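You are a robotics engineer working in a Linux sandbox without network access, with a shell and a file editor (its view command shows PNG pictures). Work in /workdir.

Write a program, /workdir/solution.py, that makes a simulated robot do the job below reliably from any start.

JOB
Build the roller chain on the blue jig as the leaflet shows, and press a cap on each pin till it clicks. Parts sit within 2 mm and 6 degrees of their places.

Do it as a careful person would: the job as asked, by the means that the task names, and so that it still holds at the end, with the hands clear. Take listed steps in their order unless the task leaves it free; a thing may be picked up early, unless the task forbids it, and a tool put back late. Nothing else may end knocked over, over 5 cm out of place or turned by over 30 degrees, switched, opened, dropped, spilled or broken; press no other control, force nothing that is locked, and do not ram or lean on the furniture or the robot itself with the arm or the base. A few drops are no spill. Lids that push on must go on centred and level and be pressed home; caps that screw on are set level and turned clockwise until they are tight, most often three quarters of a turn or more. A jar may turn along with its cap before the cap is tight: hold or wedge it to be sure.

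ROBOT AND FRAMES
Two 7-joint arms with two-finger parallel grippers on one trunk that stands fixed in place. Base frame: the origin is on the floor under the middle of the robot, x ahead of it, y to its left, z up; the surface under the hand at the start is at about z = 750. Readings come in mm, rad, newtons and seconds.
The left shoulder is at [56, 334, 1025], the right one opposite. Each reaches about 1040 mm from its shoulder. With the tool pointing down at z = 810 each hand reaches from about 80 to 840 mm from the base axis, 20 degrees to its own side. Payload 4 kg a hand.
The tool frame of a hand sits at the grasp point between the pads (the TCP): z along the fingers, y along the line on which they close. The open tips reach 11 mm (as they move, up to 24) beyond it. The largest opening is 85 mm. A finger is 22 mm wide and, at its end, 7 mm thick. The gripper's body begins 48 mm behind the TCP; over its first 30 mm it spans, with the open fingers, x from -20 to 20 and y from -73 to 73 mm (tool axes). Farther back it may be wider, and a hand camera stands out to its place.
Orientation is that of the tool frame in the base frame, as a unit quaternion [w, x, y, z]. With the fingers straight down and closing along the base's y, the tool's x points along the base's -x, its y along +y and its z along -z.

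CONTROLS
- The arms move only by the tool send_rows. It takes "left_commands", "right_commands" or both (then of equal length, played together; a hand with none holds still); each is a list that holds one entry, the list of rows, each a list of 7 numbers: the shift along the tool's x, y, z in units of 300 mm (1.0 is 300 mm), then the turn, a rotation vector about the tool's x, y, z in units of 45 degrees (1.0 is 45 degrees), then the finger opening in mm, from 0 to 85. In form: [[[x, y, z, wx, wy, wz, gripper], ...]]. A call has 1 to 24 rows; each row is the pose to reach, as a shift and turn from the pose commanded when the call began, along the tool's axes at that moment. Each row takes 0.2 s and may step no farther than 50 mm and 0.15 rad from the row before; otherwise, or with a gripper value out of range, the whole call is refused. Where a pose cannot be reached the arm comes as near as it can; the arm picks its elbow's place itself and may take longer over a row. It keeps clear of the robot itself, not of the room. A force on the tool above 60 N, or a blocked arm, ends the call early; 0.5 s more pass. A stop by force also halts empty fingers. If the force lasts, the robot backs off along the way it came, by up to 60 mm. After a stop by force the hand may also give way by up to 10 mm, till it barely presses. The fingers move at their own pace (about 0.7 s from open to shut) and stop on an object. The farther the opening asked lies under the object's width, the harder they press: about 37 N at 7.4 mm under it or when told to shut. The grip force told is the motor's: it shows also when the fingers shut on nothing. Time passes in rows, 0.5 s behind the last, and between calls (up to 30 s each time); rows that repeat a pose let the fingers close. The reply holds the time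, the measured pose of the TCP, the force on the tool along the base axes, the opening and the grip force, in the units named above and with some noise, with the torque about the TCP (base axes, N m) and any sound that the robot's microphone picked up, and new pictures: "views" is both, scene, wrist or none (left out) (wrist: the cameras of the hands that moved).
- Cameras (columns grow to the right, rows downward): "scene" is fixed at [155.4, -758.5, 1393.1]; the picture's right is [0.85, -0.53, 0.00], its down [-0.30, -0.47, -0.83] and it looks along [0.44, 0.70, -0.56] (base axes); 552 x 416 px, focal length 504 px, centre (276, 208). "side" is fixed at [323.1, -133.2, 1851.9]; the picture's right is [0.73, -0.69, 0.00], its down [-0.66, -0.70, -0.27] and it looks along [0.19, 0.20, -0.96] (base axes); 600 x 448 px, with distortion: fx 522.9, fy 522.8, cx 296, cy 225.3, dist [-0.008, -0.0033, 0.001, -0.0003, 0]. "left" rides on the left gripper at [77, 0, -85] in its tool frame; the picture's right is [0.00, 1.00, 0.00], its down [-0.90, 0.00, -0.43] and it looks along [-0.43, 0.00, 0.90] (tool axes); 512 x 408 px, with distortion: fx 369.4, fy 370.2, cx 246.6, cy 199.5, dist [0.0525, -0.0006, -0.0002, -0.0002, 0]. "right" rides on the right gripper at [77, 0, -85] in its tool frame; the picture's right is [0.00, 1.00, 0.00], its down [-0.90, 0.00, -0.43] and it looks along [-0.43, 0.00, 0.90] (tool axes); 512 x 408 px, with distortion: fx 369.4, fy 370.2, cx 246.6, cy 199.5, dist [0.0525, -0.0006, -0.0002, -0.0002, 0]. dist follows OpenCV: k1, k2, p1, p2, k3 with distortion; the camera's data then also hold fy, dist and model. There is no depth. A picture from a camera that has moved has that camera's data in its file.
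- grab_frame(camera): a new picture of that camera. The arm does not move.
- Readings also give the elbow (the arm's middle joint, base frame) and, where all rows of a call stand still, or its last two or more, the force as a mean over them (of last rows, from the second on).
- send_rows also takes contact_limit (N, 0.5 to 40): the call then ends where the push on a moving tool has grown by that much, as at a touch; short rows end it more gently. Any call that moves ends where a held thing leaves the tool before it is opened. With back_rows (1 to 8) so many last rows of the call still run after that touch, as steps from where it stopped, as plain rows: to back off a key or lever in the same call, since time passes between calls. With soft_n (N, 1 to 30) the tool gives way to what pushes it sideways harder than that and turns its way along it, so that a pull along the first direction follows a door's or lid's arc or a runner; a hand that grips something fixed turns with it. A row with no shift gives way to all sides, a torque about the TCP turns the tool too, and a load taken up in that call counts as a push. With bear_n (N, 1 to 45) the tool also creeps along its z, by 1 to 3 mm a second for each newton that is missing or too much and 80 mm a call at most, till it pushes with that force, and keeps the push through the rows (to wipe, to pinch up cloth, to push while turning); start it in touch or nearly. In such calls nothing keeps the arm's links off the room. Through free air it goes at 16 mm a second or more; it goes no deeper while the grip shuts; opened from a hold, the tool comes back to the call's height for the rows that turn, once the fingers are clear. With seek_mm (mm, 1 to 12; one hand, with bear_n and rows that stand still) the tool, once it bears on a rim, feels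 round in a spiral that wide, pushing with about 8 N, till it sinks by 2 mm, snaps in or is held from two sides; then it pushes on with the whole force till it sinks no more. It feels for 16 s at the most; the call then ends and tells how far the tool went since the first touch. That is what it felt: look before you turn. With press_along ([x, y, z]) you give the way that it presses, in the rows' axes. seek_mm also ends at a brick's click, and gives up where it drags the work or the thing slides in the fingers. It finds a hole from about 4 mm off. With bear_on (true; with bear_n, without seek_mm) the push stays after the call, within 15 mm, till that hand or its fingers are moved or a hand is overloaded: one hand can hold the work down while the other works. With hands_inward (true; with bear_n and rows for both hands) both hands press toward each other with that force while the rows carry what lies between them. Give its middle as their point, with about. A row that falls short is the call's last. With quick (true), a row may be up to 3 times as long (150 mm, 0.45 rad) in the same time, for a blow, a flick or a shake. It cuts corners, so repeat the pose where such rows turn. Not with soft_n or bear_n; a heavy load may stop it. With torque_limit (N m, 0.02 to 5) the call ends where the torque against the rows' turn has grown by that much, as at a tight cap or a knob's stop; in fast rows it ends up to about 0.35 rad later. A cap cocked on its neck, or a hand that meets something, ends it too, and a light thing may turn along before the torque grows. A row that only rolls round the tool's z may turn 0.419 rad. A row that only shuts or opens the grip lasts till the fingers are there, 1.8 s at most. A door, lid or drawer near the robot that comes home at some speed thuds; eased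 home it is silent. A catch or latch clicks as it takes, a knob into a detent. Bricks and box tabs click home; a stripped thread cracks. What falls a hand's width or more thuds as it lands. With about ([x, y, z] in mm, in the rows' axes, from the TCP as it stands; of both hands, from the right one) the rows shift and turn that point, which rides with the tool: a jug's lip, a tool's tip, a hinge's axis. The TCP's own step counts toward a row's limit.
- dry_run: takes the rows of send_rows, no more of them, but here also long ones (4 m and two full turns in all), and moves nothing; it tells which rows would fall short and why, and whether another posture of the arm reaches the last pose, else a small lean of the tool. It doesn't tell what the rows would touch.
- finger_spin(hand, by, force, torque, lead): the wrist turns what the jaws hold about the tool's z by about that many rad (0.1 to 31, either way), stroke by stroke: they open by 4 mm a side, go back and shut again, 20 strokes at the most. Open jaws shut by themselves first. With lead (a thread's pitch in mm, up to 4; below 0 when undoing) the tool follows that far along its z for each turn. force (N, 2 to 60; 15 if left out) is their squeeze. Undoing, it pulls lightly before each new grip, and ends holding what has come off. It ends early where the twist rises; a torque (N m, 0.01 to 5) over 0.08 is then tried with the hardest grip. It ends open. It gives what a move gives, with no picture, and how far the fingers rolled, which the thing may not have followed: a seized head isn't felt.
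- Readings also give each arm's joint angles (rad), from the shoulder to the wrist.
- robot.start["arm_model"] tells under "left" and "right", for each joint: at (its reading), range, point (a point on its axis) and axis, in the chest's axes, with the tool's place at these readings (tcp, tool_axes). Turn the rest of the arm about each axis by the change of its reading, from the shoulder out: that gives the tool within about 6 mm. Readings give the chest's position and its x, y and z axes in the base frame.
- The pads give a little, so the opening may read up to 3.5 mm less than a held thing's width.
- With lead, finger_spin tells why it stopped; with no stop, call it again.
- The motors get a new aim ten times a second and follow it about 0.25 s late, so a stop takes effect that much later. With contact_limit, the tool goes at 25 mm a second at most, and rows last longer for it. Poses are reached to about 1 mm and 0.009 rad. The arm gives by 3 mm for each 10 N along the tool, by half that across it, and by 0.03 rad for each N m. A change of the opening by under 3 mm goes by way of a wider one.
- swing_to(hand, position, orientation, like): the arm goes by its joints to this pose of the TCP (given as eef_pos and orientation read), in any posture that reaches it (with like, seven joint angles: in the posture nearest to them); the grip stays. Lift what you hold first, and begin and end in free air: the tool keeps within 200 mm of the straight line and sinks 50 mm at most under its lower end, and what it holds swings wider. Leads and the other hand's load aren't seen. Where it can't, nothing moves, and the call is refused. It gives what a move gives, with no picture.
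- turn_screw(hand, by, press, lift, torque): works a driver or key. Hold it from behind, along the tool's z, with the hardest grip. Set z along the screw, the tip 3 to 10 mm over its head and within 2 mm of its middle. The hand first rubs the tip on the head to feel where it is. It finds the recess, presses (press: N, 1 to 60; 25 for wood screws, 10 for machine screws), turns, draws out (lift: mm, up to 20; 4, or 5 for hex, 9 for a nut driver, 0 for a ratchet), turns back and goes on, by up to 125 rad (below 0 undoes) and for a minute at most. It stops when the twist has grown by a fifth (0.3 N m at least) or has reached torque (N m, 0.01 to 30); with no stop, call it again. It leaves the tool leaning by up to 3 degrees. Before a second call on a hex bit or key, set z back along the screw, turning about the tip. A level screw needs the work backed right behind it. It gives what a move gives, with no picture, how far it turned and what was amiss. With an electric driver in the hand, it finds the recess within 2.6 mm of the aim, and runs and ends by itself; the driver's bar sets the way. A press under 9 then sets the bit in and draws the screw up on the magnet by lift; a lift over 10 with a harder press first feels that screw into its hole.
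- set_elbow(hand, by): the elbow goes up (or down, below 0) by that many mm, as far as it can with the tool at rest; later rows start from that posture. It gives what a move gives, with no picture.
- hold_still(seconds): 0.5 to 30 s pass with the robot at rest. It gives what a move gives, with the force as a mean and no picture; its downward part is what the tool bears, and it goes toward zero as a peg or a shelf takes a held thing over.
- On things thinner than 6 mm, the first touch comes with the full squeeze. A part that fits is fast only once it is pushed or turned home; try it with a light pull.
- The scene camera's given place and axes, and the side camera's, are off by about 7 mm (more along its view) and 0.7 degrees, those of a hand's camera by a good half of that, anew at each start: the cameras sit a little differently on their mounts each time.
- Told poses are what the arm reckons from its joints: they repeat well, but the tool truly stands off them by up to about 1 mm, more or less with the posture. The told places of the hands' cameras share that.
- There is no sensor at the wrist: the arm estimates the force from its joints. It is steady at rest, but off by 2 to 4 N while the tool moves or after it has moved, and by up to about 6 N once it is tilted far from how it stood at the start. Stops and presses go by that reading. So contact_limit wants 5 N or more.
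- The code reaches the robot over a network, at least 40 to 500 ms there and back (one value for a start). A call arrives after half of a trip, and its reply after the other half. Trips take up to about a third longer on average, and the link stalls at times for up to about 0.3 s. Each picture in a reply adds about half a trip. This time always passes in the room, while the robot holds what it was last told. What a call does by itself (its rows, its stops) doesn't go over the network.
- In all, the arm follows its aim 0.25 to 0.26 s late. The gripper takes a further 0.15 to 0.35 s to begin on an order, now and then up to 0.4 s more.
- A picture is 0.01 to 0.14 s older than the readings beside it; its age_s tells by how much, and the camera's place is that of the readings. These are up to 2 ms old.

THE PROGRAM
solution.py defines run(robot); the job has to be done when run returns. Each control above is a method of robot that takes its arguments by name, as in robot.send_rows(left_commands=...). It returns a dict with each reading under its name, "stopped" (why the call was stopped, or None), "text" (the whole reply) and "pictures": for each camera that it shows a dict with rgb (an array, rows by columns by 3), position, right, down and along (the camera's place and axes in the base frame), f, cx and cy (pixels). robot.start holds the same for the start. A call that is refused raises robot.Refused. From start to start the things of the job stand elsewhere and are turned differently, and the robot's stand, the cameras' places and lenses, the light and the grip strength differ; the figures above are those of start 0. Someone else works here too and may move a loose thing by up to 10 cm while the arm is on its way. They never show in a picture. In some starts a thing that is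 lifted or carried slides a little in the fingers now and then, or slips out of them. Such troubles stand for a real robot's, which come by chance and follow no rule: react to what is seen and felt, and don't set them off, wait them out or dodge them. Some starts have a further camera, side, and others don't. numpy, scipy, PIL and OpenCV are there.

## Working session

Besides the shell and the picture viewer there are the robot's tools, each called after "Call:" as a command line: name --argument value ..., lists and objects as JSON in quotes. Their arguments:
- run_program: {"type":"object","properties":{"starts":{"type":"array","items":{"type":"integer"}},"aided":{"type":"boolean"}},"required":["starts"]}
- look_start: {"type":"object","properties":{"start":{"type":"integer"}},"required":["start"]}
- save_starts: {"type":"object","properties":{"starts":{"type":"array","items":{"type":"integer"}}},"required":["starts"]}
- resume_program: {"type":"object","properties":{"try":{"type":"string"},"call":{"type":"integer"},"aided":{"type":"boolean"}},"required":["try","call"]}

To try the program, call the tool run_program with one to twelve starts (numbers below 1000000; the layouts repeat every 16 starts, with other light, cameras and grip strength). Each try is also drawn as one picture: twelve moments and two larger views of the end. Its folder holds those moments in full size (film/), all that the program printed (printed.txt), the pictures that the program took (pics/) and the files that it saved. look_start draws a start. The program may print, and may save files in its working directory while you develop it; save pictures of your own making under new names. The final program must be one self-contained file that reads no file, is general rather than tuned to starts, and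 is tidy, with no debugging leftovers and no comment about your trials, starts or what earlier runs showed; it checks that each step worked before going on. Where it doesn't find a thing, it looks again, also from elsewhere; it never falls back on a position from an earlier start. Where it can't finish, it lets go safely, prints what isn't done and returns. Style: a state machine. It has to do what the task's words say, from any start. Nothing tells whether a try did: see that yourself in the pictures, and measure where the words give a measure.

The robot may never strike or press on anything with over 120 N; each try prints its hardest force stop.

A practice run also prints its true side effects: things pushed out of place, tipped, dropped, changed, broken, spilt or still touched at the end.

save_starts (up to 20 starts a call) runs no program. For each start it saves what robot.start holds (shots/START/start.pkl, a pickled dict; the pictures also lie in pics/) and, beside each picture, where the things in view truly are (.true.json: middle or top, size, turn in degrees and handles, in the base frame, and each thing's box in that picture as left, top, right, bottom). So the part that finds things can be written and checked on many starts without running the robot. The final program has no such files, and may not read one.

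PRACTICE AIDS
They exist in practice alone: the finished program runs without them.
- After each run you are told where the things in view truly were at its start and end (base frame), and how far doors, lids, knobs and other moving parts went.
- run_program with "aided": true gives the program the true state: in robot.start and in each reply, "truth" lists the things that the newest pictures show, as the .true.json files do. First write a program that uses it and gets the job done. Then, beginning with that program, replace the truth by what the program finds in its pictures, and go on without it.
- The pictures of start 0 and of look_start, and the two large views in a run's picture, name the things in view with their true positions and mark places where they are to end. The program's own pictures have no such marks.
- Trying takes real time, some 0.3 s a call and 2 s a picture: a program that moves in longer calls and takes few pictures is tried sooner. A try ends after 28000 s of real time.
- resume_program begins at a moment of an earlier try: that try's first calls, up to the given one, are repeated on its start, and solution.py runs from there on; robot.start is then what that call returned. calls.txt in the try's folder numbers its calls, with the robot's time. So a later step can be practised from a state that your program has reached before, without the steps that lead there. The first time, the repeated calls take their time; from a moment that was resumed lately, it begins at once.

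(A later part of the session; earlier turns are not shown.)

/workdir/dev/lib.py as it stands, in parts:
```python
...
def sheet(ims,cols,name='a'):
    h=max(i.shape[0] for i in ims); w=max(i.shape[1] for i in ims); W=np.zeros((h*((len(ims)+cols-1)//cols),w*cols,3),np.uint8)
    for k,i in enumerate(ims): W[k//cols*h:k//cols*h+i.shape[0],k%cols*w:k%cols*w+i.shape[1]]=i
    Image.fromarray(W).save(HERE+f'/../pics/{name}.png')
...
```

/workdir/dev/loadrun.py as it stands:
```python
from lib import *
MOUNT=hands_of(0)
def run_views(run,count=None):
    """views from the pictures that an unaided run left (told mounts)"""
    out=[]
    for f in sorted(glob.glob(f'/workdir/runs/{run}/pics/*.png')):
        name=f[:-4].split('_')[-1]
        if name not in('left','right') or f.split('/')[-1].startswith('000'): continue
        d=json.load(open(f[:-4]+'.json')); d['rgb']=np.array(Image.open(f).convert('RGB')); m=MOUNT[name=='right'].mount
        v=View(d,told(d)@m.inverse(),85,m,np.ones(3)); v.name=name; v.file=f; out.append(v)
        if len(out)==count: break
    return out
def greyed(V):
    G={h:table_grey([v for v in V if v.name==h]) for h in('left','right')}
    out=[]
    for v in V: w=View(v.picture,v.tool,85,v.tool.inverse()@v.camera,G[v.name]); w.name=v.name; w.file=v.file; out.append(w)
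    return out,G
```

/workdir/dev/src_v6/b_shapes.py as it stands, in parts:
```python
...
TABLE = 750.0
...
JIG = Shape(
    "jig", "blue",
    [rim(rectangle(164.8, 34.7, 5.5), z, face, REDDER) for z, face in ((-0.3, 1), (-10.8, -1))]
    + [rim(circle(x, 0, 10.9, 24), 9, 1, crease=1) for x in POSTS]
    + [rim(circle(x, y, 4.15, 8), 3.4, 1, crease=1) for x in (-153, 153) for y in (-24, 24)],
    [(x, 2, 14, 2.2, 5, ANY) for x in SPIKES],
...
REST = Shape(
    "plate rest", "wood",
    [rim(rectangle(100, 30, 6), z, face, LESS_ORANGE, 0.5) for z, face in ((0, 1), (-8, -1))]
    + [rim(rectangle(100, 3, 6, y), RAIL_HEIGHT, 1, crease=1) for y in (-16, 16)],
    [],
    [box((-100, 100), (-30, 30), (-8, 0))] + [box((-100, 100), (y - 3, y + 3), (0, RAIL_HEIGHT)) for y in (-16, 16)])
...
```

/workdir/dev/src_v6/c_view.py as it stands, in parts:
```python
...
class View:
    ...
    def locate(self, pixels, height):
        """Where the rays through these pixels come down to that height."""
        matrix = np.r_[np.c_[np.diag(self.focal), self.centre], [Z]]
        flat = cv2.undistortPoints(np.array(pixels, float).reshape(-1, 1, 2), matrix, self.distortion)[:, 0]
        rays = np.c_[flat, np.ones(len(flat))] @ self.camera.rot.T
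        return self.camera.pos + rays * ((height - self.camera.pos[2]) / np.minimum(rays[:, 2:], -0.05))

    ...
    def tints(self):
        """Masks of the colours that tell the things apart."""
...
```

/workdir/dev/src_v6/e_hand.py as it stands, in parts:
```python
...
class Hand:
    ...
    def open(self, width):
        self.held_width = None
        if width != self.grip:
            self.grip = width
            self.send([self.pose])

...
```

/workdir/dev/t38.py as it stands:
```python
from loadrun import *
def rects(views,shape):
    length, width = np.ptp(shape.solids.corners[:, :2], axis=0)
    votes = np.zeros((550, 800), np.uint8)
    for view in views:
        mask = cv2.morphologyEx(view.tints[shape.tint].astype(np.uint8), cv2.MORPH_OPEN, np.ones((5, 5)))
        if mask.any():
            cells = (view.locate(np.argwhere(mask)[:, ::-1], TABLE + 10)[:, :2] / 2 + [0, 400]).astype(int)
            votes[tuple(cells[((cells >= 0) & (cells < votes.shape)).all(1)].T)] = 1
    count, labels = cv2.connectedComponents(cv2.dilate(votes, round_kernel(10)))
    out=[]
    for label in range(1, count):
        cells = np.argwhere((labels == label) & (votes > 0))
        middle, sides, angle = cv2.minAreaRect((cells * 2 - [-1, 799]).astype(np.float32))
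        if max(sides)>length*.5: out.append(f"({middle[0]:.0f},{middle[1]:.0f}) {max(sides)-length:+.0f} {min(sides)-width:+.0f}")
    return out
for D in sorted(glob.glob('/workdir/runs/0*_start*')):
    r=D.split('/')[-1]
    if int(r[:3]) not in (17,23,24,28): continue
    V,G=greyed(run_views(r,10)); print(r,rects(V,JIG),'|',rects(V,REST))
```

```bash
cd /workdir/dev; cat src/d_scene.py
```

```text
# ---------------------------------------------------------------- finding the loose parts

# The ways to rest: the tilt of the part's z in degrees, its middle's height, and quarter turns from how it is built in.
STANCES = {LINK: [(0, 15.3, 0), (90, 12.9, 1), (180, 15.3, 0)],
           CAP: [(0, 5, 0), (90, 9.4, 1), (180, 5, 2)],
           PLATE: [(0, 2, 0), (180, 2, 0)],
           PIN: [(0, 24, 0), (94, 7.5, 1), (180, 24, 2)]}
# The ways for a plate or a link to lean on something: its roll and its pitch in degrees.
LEANINGS = [(30, 0), (55, 0), (80, 0), (0, 18), (0, 36), (0, 54), *product((30, 55), (-42, -20, 20, 42))]
NEEDED = {PIN: 4, PLATE: 4, LINK: 3, CAP: 4}
BORES = {PIN: [(0, 3)], PLATE: [(x, 7) for x in ENDS], LINK: [(x, 7) for x in ENDS]}
ROUND = (PIN, CAP)
CLIP = -20.5 * Z
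# How far a part's middle may lie from its colour, and what share of its picture has that colour.
TINT_REACH = {LINK: 12, CAP: 3, PLATE: 2, PIN: 5}
TINT_SHARE = {LINK: 0.12, CAP: 0.5, PLATE: 0.35, PIN: 0.3}
# Grades of credit.
CLEAR, SURE, LIKELY = 0.68, 0.56, 0.42
# How many pixels an outline may stand out of the picture.
BORDER = 120


def rests(shape):
    """For each stance that looks different, its poses on a surface at height 0."""
    for tilt, height, turns in STANCES[shape]:
        yaws = range(0, 180, 6) if shape not in ROUND else range(0, 360, 10) if turns == 1 else [0]
        if turns or not tilt:
            yield [Pose(height * Z, spin(yaw * DEG * Z) @ spin(tilt * DEG * X)) for yaw in yaws]


def leanings(shape):
    """For each way to lean, its poses with the lowest corner at height 0."""
    for roll, pitch in LEANINGS:
        rot = spin(pitch * DEG * Y) @ spin(roll * DEG * X)
        height = -(shape.solids.corners @ rot[2]).min()
        yield [Pose(height * Z, spin(yaw * DEG * Z) @ rot) for yaw in range(0, 360, 8)]


def settled(shape, rot):
    """The way to rest nearest to this rotation, and its quarter turns."""
    up = rot[2]
    slant = np.arccos(np.clip(up[2], -1, 1))
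    tilt, height, turns = min(STANCES[shape], key=lambda stance: abs(stance[0] * DEG - slant))
    pivot = cross(rot @ (np.sin(tilt * DEG) * unit(up * [shape in ROUND, 1, 0]) + np.cos(tilt * DEG) * Z), Z)
    return Pose(height * Z, spin(unit(pivot) * np.arcsin(min(norm(pivot), 1))) @ rot), turns


def matches(view, shape, stances, seeds, supports):
    """Scored poses, centred on seed pixels, in which the shape's outline falls on edges of the view."""
    tolerance = round_kernel(1.3 * view.scale(view.locate(view.centre, TABLE)[0]))
    slopes, votes = view.slopes(), np.full((8, *(view.size[::-1] + 2 * BORDER)), 0.4, np.float32)
    for k in range(8):
        strength = np.maximum(slopes[k] - 1.5 * slopes[k - 4] - 0.7, 0)
        layer = cv2.dilate(strength / (strength + 2), tolerance)
        votes[k, BORDER:-BORDER, BORDER:-BORDER] = np.where(view.finger_mask, 0.4, layer)
    seeds = 2 * np.argwhere(seeds[::2, ::2])[:, ::-1]
    tiles = seeds // 48 @ [1, 100]
    for tile in np.unique(tiles):
        pixels = seeds[tiles == tile]
        middle, starts = pixels.mean(0), (pixels + BORDER) @ [1, votes.shape[2]]
        levels = supports(np.concatenate([view.locate(pixels, TABLE + z) for z in (5, 25, 45)]))
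        for level, poses in product(levels, stances):
            scored, centre = [], view.locate(middle, level + poses[0].pos[2])[0]
            for rest in poses:
                pose = Pose(centre, rest.rot)
                points, tangents, _, _, weights = shape.edges(pose.local(view.camera.pos))
                outline, ahead = view.project(pose([points, points + 0.2 * tangents]))
                layers = (np.round(np.arctan2(*(ahead - outline).T[::-1]) * 8 / np.pi).astype(int) + 4) % 8
                offsets = np.clip(outline - middle, -BORDER, BORDER).round().astype(int) @ [1, votes.shape[2]]
                scores = votes.take(starts[:, None] + (offsets + layers * votes[0].size)) @ weights / weights.sum()
                scored.append((scores.max(), pixels[scores > scores.max() - 0.005].mean(0), pose))
            score, pixel, pose = max(scored, key=itemgetter(0))
            yield score, Pose(view.locate(pixel, pose.pos[2])[0], pose.rot)


def is_lying_pin(thing):
    return thing.shape is PIN and abs(thing.pose.rot[2, 2]) < 0.6


def streak(view, pose):
    """From 0 to 1: how clearly a lying pin shows the bright streak that runs along its shaft."""
    axis = pose.rot[:, 2]
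    aside = unit(np.cross(axis, view.camera.pos - pose.pos))
    along, across = np.arange(-12, 19, 2.0), np.arange(-7, 7.1, 0.5)
    pixels = view.project(pose.pos + along[:, None, None] * axis + across[:, None] * aside)
    patch = sample(view.light, pixels[view.shows(pixels).all(1) | (np.arange(len(pixels)) == 8)]).mean(-1)
    profile = patch.mean(0)
    ridge = profile.max() - max(profile[:profile.argmax() + 1].min(), profile[profile.argmax():].min())
    return ridge / (ridge + 10) * profile.var() / (patch.var(1).mean() + 1)


def clip_darkness(view, pose, shifts):
    """For each shift of a pin: how black the view is where its clip shows."""
    ring = np.c_[circle(0, 0, 7.7, 20)[0], np.zeros(20)] + CLIP
    eye = pose.local(view.camera.pos)
    ring = ring[ring[:, :2] @ unit(eye[:2]) > -4]
    return sample(view.specks, view.project(pose(ring) + shifts[:, None])).mean(1)


def shift_grid(reach):
    steps = np.arange(-reach, reach + 0.1, 0.5)
    return np.array(box(steps, steps, [0]))


def traced(pose, views):
    """A lying pin's pose from its clip and its streak, as its sides mirror the table and show no edges."""
    shifts = shift_grid(5)
    for _ in range(2):
        darkness = sum(clip_darkness(view, pose, shifts) for view in views)
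        pose = Pose(pose.pos + shifts[darkness.argmax()], pose.rot)
        swung = [pose.nudged(np.r_[0, 0, 0, angle * DEG * Z], pose(CLIP)) for angle in range(-10, 11, 2)]
        pose = max(swung, key=lambda pose: sum(streak(view, pose) for view in views))
    return pose


def credit(thing, views, others):
    """How well the views bear the thing out, from 0 to 1, or None where none shows enough of it."""
    marks, weights, tinted = [], [], []
    for view in views:
        share, seen = Outline(view, thing, others).share, copy(thing)
        if share < 0.55:
            continue
        if is_lying_pin(seen):
            beyond = max(streak(view, seen.pose @ Pose(way * Z)) for way in (-42, 38))
            darkness = clip_darkness(view, seen.pose, shift_grid(1)).max()
            marks.append(max(streak(view, seen.pose) - beyond, 0) * min(darkness / 0.3, 1.2) * 0.8)
        else:
            fit([view], [seen], stiffness([1, 1, 0.1], [0.1, 0.1, 0.1]), (3, 2) if len(views) > 1 else (), others)
            marks.append(Outline(view, seen, others).agreement())
        inside = view.outline_mask(seen.shape.solids, seen.pose) & ~view.finger_mask
        warm = (view.tints["wood"] | view.tints["yellow"])[inside].sum() / (inside.sum() + 1)
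        if seen.shape is PLATE:
            facing = abs(unit(view.camera.pos - seen.pose.pos) @ seen.pose.rot[:, 2])
            marks[-1] *= np.clip(facing / 0.4, 0.3, 1) * np.clip((0.65 - warm) / 0.25, 0.3, 1)
        elif is_lying_pin(seen):
            marks[-1] *= np.clip((0.95 - warm) / 0.25, 0.3, 1)
        tinted.append(view.tints[seen.shape.tint][inside].sum() / (inside.sum() + 1) / TINT_SHARE[seen.shape])
        weights.append((share * view.scale(seen.pose.pos)) ** 2)
    return np.average(marks, weights=weights) * (0.5 + 0.5 * min(max(tinted), 1)) if marks else None


def fitted(shape, guess, views, others, shifts, turns):
    """A part fitted to the views, with its credit."""
    part = Thing(shape, guess)
    if is_lying_pin(part) and views:
        part.pose = traced(guess, views)
    else:
        fit(views, [part], stiffness(shifts, turns), (6, 4, 3, 2, 2), others)
    part.credit = credit(part, views, others)
    return part


def right_way_round(cap, views, others):
    """The cap or its reverse: an end that shows is taken for the open one unless the closed one fits far better."""
    near = [view for view in views if view.scale(cap.pose.pos) > 1.3]
    facing, view = max(((unit(cap.pose.local(view.camera.pos))[2], view) for view in near),
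                       key=lambda pair: abs(pair[0]), default=(0, None))
    if abs(facing) < 0.25:
        return cap
    reverse = copy(cap)
    reverse.pose = cap.pose @ Pose(rot=spin(np.pi * X))
    marks = [credit(part, [view], others) or 0 for part in (cap, reverse)]
    return cap if max(marks) < SURE or marks[0] - marks[1] > 0.14 * np.sign(facing) else reverse


def overlap(thing, other):
    """Whether the two would stand in each other, elsewhere than in a bore."""
    if norm(thing.pose.pos - other.pose.pos) > thing.shape.solids.radius + other.shape.solids.radius:
        return False
    shared = np.concatenate([cores[b.shape.solids.depths(b.pose.local(cores)) > 1]
                             for a, b in ((thing, other), (other, thing)) for cores in [a.pose(a.shape.solids.cores)]])
    for part in (thing, other):
        for x, radius in BORES.get(part.shape, ()):
            shared = shared[np.linalg.norm(part.pose.local(shared)[:, :2] - [x, 0], axis=1) > radius]
    return len(shared) > 0


def clearance(points, things):
    """How near the points come to the things."""
    return -max(thing.shape.solids.depths(thing.pose.local(points)).max() for thing in things)


def is_borne(part, others):
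    """Whether the part's lower half rests on the table or on another thing."""
    points = part.pose(np.r_[part.shape.solids.corners, part.shape.solids.cores])
    height = points[:, 2].min() - TABLE
    return abs(height) < 4 or height > 0 and clearance(points[points[:, 2] < part.pose.pos[2]], others) < 4


def same_patch(thing, other, views):
    """Whether the two are alike and cover much the same pixels in one of the views."""
    if thing.shape is not other.shape or norm(thing.pose.pos - other.pose.pos) > 60:
        return False
    pairs = ([view.outline_mask(part.shape.solids, part.pose) for part in (thing, other)] for view in views
             if view.looks_down_on(thing.pose.pos))
    return any((a & b).sum() > 0.5 * (a | b).sum() for a, b in pairs)


class Relief:
    """How high things stand over each square mm of the table."""
    CORNER, CELLS = np.array([0, -900]), (1200, 1800)

    def __init__(self, heights=None):
        self.heights = np.full(self.CELLS, TABLE, np.float32) if heights is None else heights

    @classmethod
    def cells(cls, points):
        spots = np.clip(points[..., :2] - cls.CORNER, 0, np.subtract(cls.CELLS, 1)).round().astype(np.int32)
        return spots[..., 0], spots[..., 1]

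    def at(self, points):
        return self.heights[self.cells(points)]

    def with_things(self, things):
        drawn = np.zeros_like(self.heights)
        pieces = [thing.pose(piece) for thing in things for piece in thing.shape.solids.pieces]
        for corners in sorted(pieces, key=lambda corners: corners[:, 2].max()):
            cv2.fillConvexPoly(drawn, cv2.convexHull(np.stack(self.cells(corners)[::-1], -1)), corners[:, 2].max())
        return Relief(np.maximum(self.heights, drawn))

    def widened(self, margin):
        return Relief(cv2.dilate(self.heights, round_kernel(margin)))


def surroundings(views, fixtures):
    """The relief of what no view shows to be table: clutter rises from its sides, the leaflet from its foot."""
    rows, columns = np.mgrid[:Relief.CELLS[0]:3, :Relief.CELLS[1]:3]
    spots = np.stack([rows + Relief.CORNER[0] + 1, columns + Relief.CORNER[1] + 1, 0 * rows + TABLE], -1)
    free = (spots[..., 0] < 300) | (Relief().with_things(fixtures).widened(20).at(spots) > TABLE)
    paper = np.zeros_like(free)
    for view in views:
        smooth = view.tints["table"] & (cv2.GaussianBlur(view.slopes().max(0), (0, 0), 1) < 2.5)
        _, labels, sizes, _ = cv2.connectedComponentsWithStats(smooth.astype(np.uint8), connectivity=4)
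        table = cv2.dilate((smooth & (sizes[labels, cv2.CC_STAT_AREA] > 5000)).astype(np.uint8), round_kernel(2))
        pixels = view.project(spots)
        free |= view.shows(pixels) & (sample(table, pixels) > 0) & (spots[..., 0] < 1000)
        paper |= view.shows(pixels) & (sample(view.tone(), pixels).min(-1) > 1.2)
    bulky = cv2.morphologyEx((~free).astype(np.uint8), cv2.MORPH_OPEN, round_kernel(12))
    paper = cv2.morphologyEx(paper * bulky, cv2.MORPH_OPEN, round_kernel(4))
    clutter = np.minimum(7 * cv2.distanceTransform(bulky, cv2.DIST_L2, 5), 80)
    leaflet = np.minimum(7 * np.cumsum(bulky * (np.cumsum(paper, axis=0) > 0), axis=0), 290)
    return Relief(cv2.resize(np.float32(TABLE + np.maximum(clutter, leaflet)), Relief.CELLS[::-1]))


def board_mark(board, views, others):
    """How well the views bear out a wooden board, or None where they show too little of it."""
    outlines = [outline for outline in (Outline(view, board, others) for view in views) if outline.share > 0.2]
    return np.average([o.agreement() for o in outlines], weights=[o.share for o in outlines]) if outlines else None


def best_board(guesses, views, others):
    """The board that fits the views best, of those near the guesses."""
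    boards = [copy(guess) for guess in guesses]
    for board in boards:
        fit_to_patch(views, board, stiffness([8, 8, 0.1], [0.1, 0.1, 4]))
    boards = [Thing(board.shape, board.pose @ Pose([x, y, 0])) for board in guesses + boards
              for x, y in ((0, 0), (-7, 0), (7, 0), (0, -4), (0, 4))]
    for board in boards:
        fit(views, [board], stiffness([5, 5, 0.1], [0.1, 0.1, 2]), (6, 5, 4, 3, 2), others)
    return max(boards, key=lambda board: board_mark(board, views, others) or 0)


class Scene:
    """All that is known to be on the table."""

    def __init__(self, jig, views):
        self.jig, self.boards, self.loose, self.built = jig, [], [], {}
        for pose in patches(views, REST):
            guesses = [Thing(shape, Pose([*pose.pos[:2], TABLE + top], pose.rot))
                       for shape, top in ((STAND, 14), (REST, 8))]
            self.boards.append(best_board(guesses, views, []))
        self.around = surroundings(views, [jig, *self.boards])

    def things(self, without=None):
        return [thing for thing in (self.jig, *self.boards, *self.built.values(), *self.loose) if thing is not without]

    def lacking(self, shape):
        return NEEDED[shape] - sum(thing.shape is shape for thing in self.things())

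    def room(self, without=None):
        return Room(self.around.with_things(self.things(without)))

    def supports(self, spots):
        """The heights of the surfaces under these spots."""
        under, levels = np.full(len(spots), TABLE), set()
        for board in (self.jig, *self.boards):
            over = (abs(board.pose.local(spots)[:, :2]) < board.shape.solids.corners[:, :2].max(0)).all(1)
            under[over] = round(board.pose.pos[2])
            if board.shape is REST and over.any():
                levels.add(TABLE + 8 + RAIL_HEIGHT)
        for part in self.built.values():
            if (abs(part.pose.local(spots)[:, :2]) < part.shape.solids.corners[:, :2].max(0)).all(1).any():
                levels.add(round(part.pose.pos[2] + part.shape.height / 2))
        return levels.union(under)

    def refined(self, thing, views):
        """A copy of a loose part, fitted to the views: as it rests, or tilted where it may lean on something."""
        shape, others = thing.shape, self.things(thing)
        views = [view for view in views if view.shows(view.project(thing.pose.pos), -20)]
        (rest, turns), corners = settled(shape, thing.pose.rot), thing.pose(shape.solids.corners)
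        under = min(self.supports(corners), key=lambda level: abs(level + rest.pos[2] - thing.pose.pos[2]))
        play = 5 if shape is CAP and turns == 1 else 0.2
        level = fitted(shape, Pose([*thing.pose.pos[:2], under]) @ rest, views, others, [4, 4, 0.2], [play, play, 5])
        if shape is CAP:
            level = right_way_round(level, views, others)
        if is_lying_pin(thing) or (level.credit or 0) > 0.75 or clearance(corners, others) > 12:
            return level
        tilted = fitted(shape, thing.pose, views, others, [4, 4, 4], [8, 8, 5])
        return tilted if (tilted.credit or 0) > (level.credit or 0) + 0.08 and is_borne(tilted, others) else level

    def seated(self, slot, views, least, without=None):
        """Whether the views show a part in this slot, with at least that credit."""
        seat = self.jig.pose @ slot.pose
        seen = fitted(slot.shape, seat, views, self.things(without), [2, 2, 0.7], [2, 2, 2])
        return (seen.credit or 0) > least and seen.pose.distance(seat, 30) < 4

    def clashes(self, part, views=()):
        return any(overlap(part, other) or same_patch(part, other, views) for other in self.things())

    def admit(self, rivals, least, most, views):
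        """Adds the parts with at least that merit, the best first and so many at most. Returns their number."""
        before = len(self.loose)
        for merit, part in sorted(rivals, key=itemgetter(0), reverse=True):
            if merit > least and len(self.loose) < before + most and not self.clashes(part, views):
                self.loose.append(part)
        return len(self.loose) - before

    def follow_boards(self, views):
        """Finds a wooden board again that has been pushed."""
        for board in self.boards:
            others = self.things(board)
            mark = board_mark(board, views, others)
            if mark is not None and mark < 0.35:
                guesses = [Thing(board.shape, Pose([*pose.pos[:2], board.pose.pos[2]], pose.rot))
                           for pose in patches(views, REST) if norm(pose.pos - board.pose.pos) < 120]
                found = best_board([board, *guesses], views, others)
                if (board_mark(found, views, others) or 0) > max(mark + 0.12, 0.33):
                    board.pose = found.pose

    def update(self, views, sought=None, doubted=None):
        """Fits the known things again, forgets the parts that have gone, and finds those that are lacking."""
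        self.follow_boards(views)
        doubtful = [doubted] if doubted else []
        for part in self.loose:
            again = self.refined(part, views) if any(view.looks_down_on(part.pose.pos) for view in views) else None
            if again and again.credit is not None:
                part.pose, part.credit = again.pose, again.credit
                if part.credit < LIKELY and part is not doubted:
                    doubtful.append(part)
        for shape in STANCES:
            known = [part for part in doubtful if part.shape is shape]
            self.loose = [part for part in self.loose if part not in known]
            wanted = max(self.lacking(shape), len(known), shape is sought)
            rivals = [(part.credit + 0.1, part) for part in known]
            if wanted:
                rivals += [(part.credit, part) for part in self.discover(views, shape, list(rests(shape)))]
                wanted -= self.admit(rivals, CLEAR, wanted, views)
            if wanted and shape is sought and shape not in ROUND:
                rivals += [(part.credit - 0.05, part) for part in self.discover(views, shape, list(leanings(shape)))]
            self.admit(rivals, LIKELY, wanted, views)

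    def in_the_open(self, spots):
        """Which of the spots lie on the part of the table that the hands work on, clear of leaflet and clutter."""
        return (self.around.at(spots) < TABLE + 15) & (abs(spots[:, :2] - [600, 0]) < [340, 640]).all(1)

    def discover(self, views, shape, stances):
        """Parts of this shape, in or near these stances, that may explain what the known things don't."""
        guesses = []
        for view in views:
            seeds = view.tints[shape.tint].copy()
            for thing in (*self.built.values(), *self.loose):
                seeds &= ~view.outline_mask(thing.shape.solids, thing.pose, 3)
            if shape is not PIN:
                seeds = cv2.morphologyEx(seeds.astype(np.uint8), cv2.MORPH_OPEN, round_kernel(2)) > 0
            reach = TINT_REACH[shape] * view.scale(view.locate(view.centre, TABLE)[0])
            seeds = (cv2.distanceTransform((~seeds).astype(np.uint8), cv2.DIST_L2, 3) < reach) & ~view.finger_mask
            if seeds.any():
                seeds[seeds] = self.in_the_open(view.locate(np.argwhere(seeds)[:, ::-1], TABLE + 30))
                guesses += [match for match in matches(view, shape, stances, seeds, self.supports) if match[0] > 0.5]
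        found = []
        for _, pose in sorted(guesses, key=itemgetter(0), reverse=True):
            guess = Thing(shape, pose)
            rivals = [other for other in found if overlap(guess, other)]
            if len(rivals) < 6 and all((rival.credit or 0) < CLEAR for rival in rivals) and len(found) < 40:
                if not self.clashes(guess):
                    found.append(self.refined(guess, views))
        ring = np.c_[circle(0, 0, 12, 8)[0], np.zeros(8)]
        return [thing for thing in found if thing.credit and self.in_the_open(thing.pose.pos + ring).all()]
```

```bash
cd /workdir/dev; cat src/a_geometry.py src/b_shapes.py; export OMP_NUM_THREADS=1 OPENBLAS_NUM_THREADS=1; timeout 500 python3 t38.py
```

```text
"""Builds the roller chain on the blue jig: pins, outer plates, roller links, outer plates, caps.

Lengths are in mm, angles in rad, and poses in the robot's base frame unless a name says otherwise.
"""
from collections import namedtuple
from contextlib import suppress
from copy import copy
from functools import cached_property, lru_cache
from itertools import combinations, product
from operator import itemgetter

import cv2
import numpy as np
from scipy.linalg import block_diag
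from scipy.optimize import least_squares
from scipy.spatial import ConvexHull
from scipy.spatial.transform import Rotation

# ---------------------------------------------------------------- geometry

X, Y, Z = np.eye(3)
DEG = np.pi / 180
FINGERS_DOWN = np.diag([-1.0, 1.0, -1.0])


def norm(vector):
    return float(np.sqrt(np.dot(vector, vector)))


def unit(vectors):
    return vectors / (np.linalg.norm(vectors, axis=-1, keepdims=True) + 1e-12)


def cross(a, b):
    return np.array([a[1] * b[2] - a[2] * b[1], a[2] * b[0] - a[0] * b[2], a[0] * b[1] - a[1] * b[0]])


def wrap(angle):
    return (angle + np.pi) % (2 * np.pi) - np.pi


def spin(rotvec):
    return cv2.Rodrigues(np.asarray(rotvec, float))[0]


def trued(rot):
    """The rotation without the rounding errors that products of rotations gather."""
    return 1.5 * rot - 0.5 * rot @ rot.T @ rot


def rotvec_of(rot):
    return Rotation.from_matrix(rot).as_rotvec()


def tool_rot(yaw, lean=0.0, roll=0.0):
    """A tool that points down, leant about its closing axis; a lean below 0 raises the camera."""
    return spin(yaw * Z) @ spin(-lean * Y) @ spin(roll * X) @ FINGERS_DOWN


def tool_angles(rot):
    """Yaw, lean and roll, as tool_rot takes them."""
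    m = rot @ FINGERS_DOWN
    return np.array([np.arctan2(m[1, 0], m[0, 0]), np.arcsin(np.clip(m[2, 0], -1, 1)),
                     np.arctan2(m[2, 1], m[2, 2])])


class Pose:
    """A place and a rotation. Poses chain with @, and a call takes points out of the pose's own frame."""

    def __init__(self, pos=(0, 0, 0), rot=np.eye(3)):
        self.pos, self.rot = np.array(pos, float), rot

    def __matmul__(self, other):
        return Pose(self.pos + self.rot @ other.pos, self.rot @ other.rot)

    def __call__(self, points):
        return np.asarray(points) @ self.rot.T + self.pos

    def local(self, points):
        return (points - self.pos) @ self.rot

    def inverse(self):
        return Pose(-self.pos @ self.rot, self.rot.T)

    def raised(self, height):
        return Pose(self.pos + height * Z, self.rot)

    def nudged(self, twist, pivot=None):
        """Turned about the pivot (or its own origin) by the last three numbers and shifted by the first three."""
        pivot, turn = self.pos if pivot is None else pivot, spin(twist[3:])
        return Pose(pivot + turn @ (self.pos - pivot) + twist[:3], trued(turn @ self.rot))

    def twist_from(self, other):
        return np.r_[self.pos - other.pos, rotvec_of(self.rot @ other.rot.T)]

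    def distance(self, other, lever):
        """How far apart the two poses are, with a turn counted at a lever of this length."""
        return norm(self.twist_from(other) * np.repeat([1, lever], 3))


class Solids:
    """A body made of convex pieces, each given by its corners."""

    def __init__(self, pieces):
        self.pieces = [np.array(piece, float) for piece in pieces]
        faces = [np.unique(ConvexHull(piece).equations.round(5), axis=0) for piece in self.pieces]
        most = max(map(len, faces))
        self.faces = np.array([np.resize(face, (most, 4)) for face in faces])
        self.corners = np.concatenate(self.pieces)
        self.cores = np.concatenate([piece.mean(0) + share * (piece - piece.mean(0))
                                     for piece in self.pieces for share in (0.15, 0.65)])
        self.radius = np.linalg.norm(self.corners, axis=1).max()

    def depths(self, points):
        """How deep each of the points lies in the body; below 0 where it is outside."""
        return -(self.faces[..., :3] @ points.T + self.faces[..., 3:]).max(1).min(0)

    def blocks(self, points, eye):
        """Which of the points the body hides from the eye."""
        normals, offsets = self.faces[..., :3], self.faces[..., 3:]
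        at_point = normals @ points.T + offsets
        slope = (normals @ eye)[..., None] + offsets - at_point
        crossing = -at_point / np.where(abs(slope) < 1e-9, 1e-9, slope)
        enter = np.where(slope < 0, crossing, 0).max(1)
        leave = np.where(slope < 0, 1, crossing).min(1)
        return (np.maximum(enter, 0) < np.minimum(leave, 1)).any(0)


def disc(x, low, high, radius):
    angles = np.arange(12) * np.pi / 6
    return [(x + radius * np.cos(a), radius * np.sin(a), z) for a in angles for z in (low, high)]


def box(xs, ys, zs):
    return list(product(xs, ys, zs))


# ---------------------------------------------------------------- what the parts look like

TABLE = 750.0
PITCH = 50.0
SPIKE_HEIGHT, POST_HEIGHT, RAIL_HEIGHT = 20.0, 32.0, 10.0


def circle(x, y, radius, count):
    angles = (np.arange(count) + 0.5) * 2 * np.pi / count
    outward = np.c_[np.cos(angles), np.sin(angles)]
    return [x, y] + radius * outward, outward


def rectangle(half_x, half_y, step, y=0.0):
    xs, ys = (np.linspace(-half, half, 2 * round(2 * half / step) + 1)[1::2] for half in (half_x, half_y))
    sides = [(x, y + s * half_y, 0, s) for s in (1, -1) for x in xs]
    sides += [(s * half_x, y + along, s, 0) for s in (1, -1) for along in ys]
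    return np.hsplit(np.array(sides), 2)


def side_plate():
    """The outline of a chain plate: two round ends and a waist."""
    ends, outward = circle(PITCH / 2, 0, 12.9, 26)
    keep = outward[:, 0] > -0.5
    x = np.linspace(-15, 15, 11)
    waist = np.c_[x, 9.9 + 0.004 * x ** 2], unit(np.c_[-0.008 * x, np.ones(len(x))])
    half = np.r_[ends[keep], waist[0]], np.r_[outward[keep], waist[1]]
    return np.r_[half[0], -half[0]], np.r_[half[1], -half[1]]


# How red, green and blue change across an edge, going away from the material.
ANY, LIGHTER, DARKER, REDDER = (0, 0, 0), (1, 1, 1), (-1, -1, -1), (1, 0, 0)
LESS_ORANGE, LESS_YELLOW = (-1, 0.5, 0.5), (-0.5, -0.5, 1)


def rim(outline, z, face, change=ANY, crease=0.0, hole=False):
    """The edge where a wall meets a flat face that looks up (1) or down (-1).

    Its weight is 1 against the background, and crease where both surfaces show.
    """
    points, outward = outline
    count = len(points)
    return (np.c_[points, np.full(count, z)], np.c_[outward, np.zeros(count)] * (-1 if hole else 1),
            np.full(count, face), np.tile(change, (count, 1)), np.full(count, crease), np.full(count, hole))


class Shape:
    """A part: its rims, its round walls (x, from z, to z, radius, points a side, change) and its solid pieces."""

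    def __init__(self, name, tint, rims, tubes, pieces):
        self.name, self.tint, self.tubes, self.solids = name, tint, tubes, Solids(pieces)
        self.points, self.walls, self.faces, self.changes, self.creases, self.holes = map(np.concatenate, zip(*rims))
        self.height = np.ptp(self.solids.corners[:, 2])

    def edges(self, eye):
        """The edges that show from eye: points, tangents, outward directions, colour changes and weights."""
        sight = eye - self.points
        face, wall = self.faces * sight[:, 2] > 0, (self.walls * sight).sum(1) > 0
        weights = np.where(face & wall, self.creases, np.where(self.holes, face, face | wall))
        lifted = self.faces[:, None] * Z
        parts = [(self.points, np.cross(Z, self.walls), np.where(face[:, None], self.walls, lifted),
                  self.changes * (self.holes | (face != wall))[:, None], weights,
                  self.points + 0.4 * self.walls + np.where(self.holes[:, None], 1.2, 0.4) * lifted)]
        for x, low, high, radius, count, change in self.tubes:
            spread = np.arccos(min(1.0, radius / np.hypot(eye[0] - x, eye[1])))
            angles = np.arctan2(eye[1], eye[0] - x) + np.repeat([spread, -spread], count)
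            outward = np.c_[np.cos(angles), np.sin(angles), 0 * angles]
            points = x * X + radius * outward + np.outer(np.tile(np.linspace(low, high, count), 2), Z)
            parts.append((points, 0 * points + Z, outward, 0 * points + change, np.ones(2 * count),
                          points + 0.4 * outward))
        *columns, probes = map(np.concatenate, zip(*parts))
        shown = np.flatnonzero(columns[4] > 0)
        shown = shown[~self.solids.blocks(probes[shown], eye)]
        return [column[shown] for column in columns]


def plate_pieces(low, high):
    return [disc(-PITCH / 2, low, high, 12.9), disc(PITCH / 2, low, high, 12.9),
            box((-PITCH / 2, PITCH / 2), (-9.8, 9.8), (low, high))]


ENDS = (-PITCH / 2, PITCH / 2)
SPIKES = PITCH * np.array([-1.5, -0.5, 0.5, 1.5])
POSTS = PITCH * np.array([-2.5, 2.5])
STAND_SPIKES = 45 * np.array([-1.5, -0.5, 0.5, 1.5])

PIN = Shape(
    "pin", "steel",
    [rim(circle(0, 0, 5.3, 18), 23.9, 1, crease=0.5), rim(circle(0, 0, 2.45, 10), 24, 1, DARKER, 1, hole=True),
     rim(circle(0, 0, 9, 24), -20, 1, LIGHTER), rim(circle(0, 0, 9, 24), -21, -1, LIGHTER),
     rim(circle(0, 0, 5.6, 12), -23.8, -1, crease=0.5), rim(circle(0, 0, 2.45, 10), -24, -1, DARKER, 1, hole=True)],
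    [(0, -17, 19, 5.9, 7, LIGHTER)],
    [disc(0, -24, 24, 5.9), disc(0, -21, -20, 9)])
CAP = Shape(
    "cap", "orange",
    [rim(circle(0, 0, 9.4, 28), 5 * s, s, LESS_ORANGE, 0.6) for s in (1, -1)]
    + [rim(circle(0, 0, 2.45, 12), 5, 1, crease=1, hole=True),
       rim(circle(0, 0, 6.4, 16), -5, -1, DARKER, 1, hole=True)],
    [(0, -3, 3, 9.3, 3, LESS_ORANGE)],
    [disc(0, -5, 5, 9.4)])
PLATE = Shape(
    "plate", "slate",
    [rim(side_plate(), 2 * s, s) for s in (1, -1)]
    + [rim(circle(x, 0, 6.75, 16), 2 * s, s, hole=True) for s in (1, -1) for x in ENDS],
    [], plate_pieces(-2, 2))
LINK = Shape(
    "link", "yellow",
    [rim(side_plate(), z * s, face * s, LESS_YELLOW, 0.7) for s in (1, -1) for z, face in ((15.3, 1), (11.3, -1))]
    + [rim(circle(x, 0, 6.4, 16), 14.5 * s, s, DARKER, 1, hole=True) for s in (1, -1) for x in ENDS],
    [], plate_pieces(11.3, 15.3) + plate_pieces(-15.3, -11.3) + [disc(x, -11.3, 11.3, 11) for x in ENDS])
JIG = Shape(
    "jig", "blue",
    [rim(rectangle(164.8, 34.7, 5.5), z, face, REDDER) for z, face in ((-0.3, 1), (-10.8, -1))]
    + [rim(circle(x, 0, 10.9, 24), 9, 1, crease=1) for x in POSTS]
    + [rim(circle(x, y, 4.15, 8), 3.4, 1, crease=1) for x in (-153, 153) for y in (-24, 24)],
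    [(x, 2, 14, 2.2, 5, ANY) for x in SPIKES],
    [box((-164.5, 164.5), (-34.5, 34.5), (-12, 0))] + [disc(x, 0, SPIKE_HEIGHT, 2.2) for x in SPIKES]
    + [disc(x, 0, z, radius) for x in POSTS for z, radius in ((9, 10.9), (POST_HEIGHT, 5.8))])
STAND = Shape(
    "pin stand", "wood",
    [rim(rectangle(95, 25, 6), z, face, LESS_ORANGE, 0.5) for z, face in ((0, 1), (-14, -1))],
    [(x, 2, 10, 2, 3, ANY) for x in STAND_SPIKES],
    [box((-95, 95), (-25, 25), (-14, 0))] + [disc(x, 0, 12, 2) for x in STAND_SPIKES])
REST = Shape(
    "plate rest", "wood",
    [rim(rectangle(100, 30, 6), z, face, LESS_ORANGE, 0.5) for z, face in ((0, 1), (-8, -1))]
    + [rim(rectangle(100, 3, 6, y), RAIL_HEIGHT, 1, crease=1) for y in (-16, 16)],
    [],
    [box((-100, 100), (-30, 30), (-8, 0))] + [box((-100, 100), (y - 3, y + 3), (0, RAIL_HEIGHT)) for y in (-16, 16)])


class Thing:
    """A shape in a pose. Its credit, from 0 to 1, tells how well the pictures bear it out."""

    def __init__(self, shape, pose, credit=None):
        self.shape, self.pose, self.credit = shape, pose, credit


# ---------------------------------------------------------------- what the gripper looks like

def tip_reach(opening):
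    """How far the finger tips stand beyond the TCP: they swing on 57.5 mm links."""
    return np.sqrt(57.5 ** 2 - (opening / 2 - 5.7) ** 2) - 33


@lru_cache(maxsize=None)
def finger_solids(opening):
    """Both fingers in the tool frame: the pads, the links behind them and the knuckles."""
    inner, tip = opening / 2, tip_reach(opening)
    pad = box((-11, 11), (0, 7.5), (-38, -4)) + box((-7.5, 7.5), (0, 7.5), [0])
    follower = box((-8, 8), (5, 10.5), [-9]) + box((-9, 9), (5, 14), [-20]) + box((-9, 9), (5, 20), [-50])
    knuckle = box((-20, 20), (1, 17), (-38, -46)) + box((-20, 20), (6 - inner, 28 - inner), [-75 - tip])
    driver = box((-12, 12), (6, 30), (-36, -46)) + box((-12, 12), (20 - inner, 72 - inner), [-62 - tip])
    return Solids([(np.array(piece) + [0, inner, tip]) * [1, side, 1]
                   for piece in (pad, follower, knuckle, driver) for side in (1, -1)])


017_start22 ['(591,-42) +5 +11', '(873,-86) -138 -22'] | ['(449,-257) +3 +7', '(554,255) -3 +3']
017_start23 ['(638,-42) +13 +13'] | ['(562,-297) +5 +9', '(601,256) +10 +1']
017_start24 ['(653,-40) +5 +35'] | ['(601,259) -4 +0', '(618,-321) +6 +7']
017_start25 ['(589,-139) +3 +7'] | ['(560,-450) +12 +7', '(549,160) -6 -4', '(959,-533) -84 -43']
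017_start26 ['(587,-90) +5 +19'] | ['(494,-269) +5 +6', '(568,189) -4 +8']
017_start27 ['(641,-91) +7 +21'] | ['(602,210) +6 +6', '(664,-393) +10 +10']
023_start28 ['(539,-90) +5 +7'] | ['(409,-398) +5 +7', '(500,210) -2 -2', '(890,-482) -73 -47']
023_start29 ['(584,-44) +1 +13'] | ['(545,-356) +8 +11', '(544,252) -6 -2', '(910,-518) +16 +37']
023_start30 ['(536,12) +9 +9'] | ['(381,-194) +5 +5', '(495,312) -1 -1']
023_start31 ['(585,10) +13 +15'] | ['(543,309) -8 +4', '(569,-314) +2 +11']
023_start32 ['(633,10) +9 +15'] | ['(594,306) -6 +2', '(646,-273) +11 +8']
023_start33 ['(647,-84) +5 +31'] | ['(601,218) -2 +4', '(633,-384) +6 +15', '(972,-505) -84 -10']
024_start34 ['(539,-90) +5 +11', '(812,-237) -107 -17'] | ['(507,220) -6 +11', '(584,-341) +6 +7']
024_start35 ['(586,-88) +5 +9'] | ['(548,212) -6 +2', '(670,-361) +8 +8', '(957,-480) -96 -48']
024_start36 ['(537,-40) +9 +7'] | ['(464,-371) +1 +12', '(497,257) +4 -4', '(880,-440) -76 +42']
024_start37 ['(641,-1) +15 +14'] | ['(562,-339) +7 +8', '(604,302) +2 +2']
024_start38 ['(588,-44) +9 +9'] | ['(443,-266) +7 +3', '(546,258) +2 -2', '(931,-543) +25 +89']
024_start39 ['(630,-40) +5 +17'] | ['(563,-290) +10 +10', '(590,259) -3 +1']
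028_start40 ['(654,-41) +7 +42'] | ['(598,258) -2 +0', '(615,-323) +5 +6']
028_start41 ['(591,-139) +7 +7'] | ['(560,-452) +7 +6', '(550,162) -2 -2', '(955,-535) -75 -43']
028_start42 ['(587,-93) +7 +11'] | ['(489,-273) +5 +5', '(570,187) -0 +4', '(908,-548) -25 +16']
028_start43 ['(639,-95) +3 +15'] | ['(601,207) -4 +4', '(668,-400) +8 +9']
028_start44 ['(537,-91) +11 +11'] | ['(406,-404) +6 +7', '(496,209) +0 -1', '(889,-495) -67 -5']
028_start45 ['(591,-41) +3 +21'] | ['(547,-355) +7 +9', '(553,254) -6 +4', '(922,-457) -94 +29']
```

```bash
cd /workdir/dev; cat > t39.py <<'EOF'
from loadrun import *
def vm(views,shape):
    votes = np.zeros((550, 800), np.uint8)
    for view in views:
        mask = cv2.morphologyEx(view.tints[shape.tint].astype(np.uint8), cv2.MORPH_OPEN, np.ones((5, 5)))
        if mask.any():
            cells = (view.locate(np.argwhere(mask)[:, ::-1], TABLE + 10)[:, :2] / 2 + [0, 400]).astype(int)
            votes[tuple(cells[((cells >= 0) & (cells < votes.shape)).all(1)].T)] = 1
    return votes
out={}
for D in sorted(glob.glob('/workdir/runs/0*_start*')):
    r=D.split('/')[-1]
    if int(r[:3]) not in (17,23,24,28): continue
    V,G=greyed(run_views(r,10)); out[r]=(vm(V,JIG),vm(V,REST))
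pickle.dump(out,open('votes.pk','wb'))
ims=[]
for r,(a,b) in out.items():
    im=np.dstack([b*255,b*180,a*255])[::-1,::-1][60:400,100:700].copy(); cv2.putText(im,r,(5,20),0,.6,(255,255,255)); ims.append(im)
sheet(ims,4,'a')
EOF
export OMP_NUM_THREADS=1 OPENBLAS_NUM_THREADS=1; timeout 500 python3 t39.py
```

```text
(no output)
```

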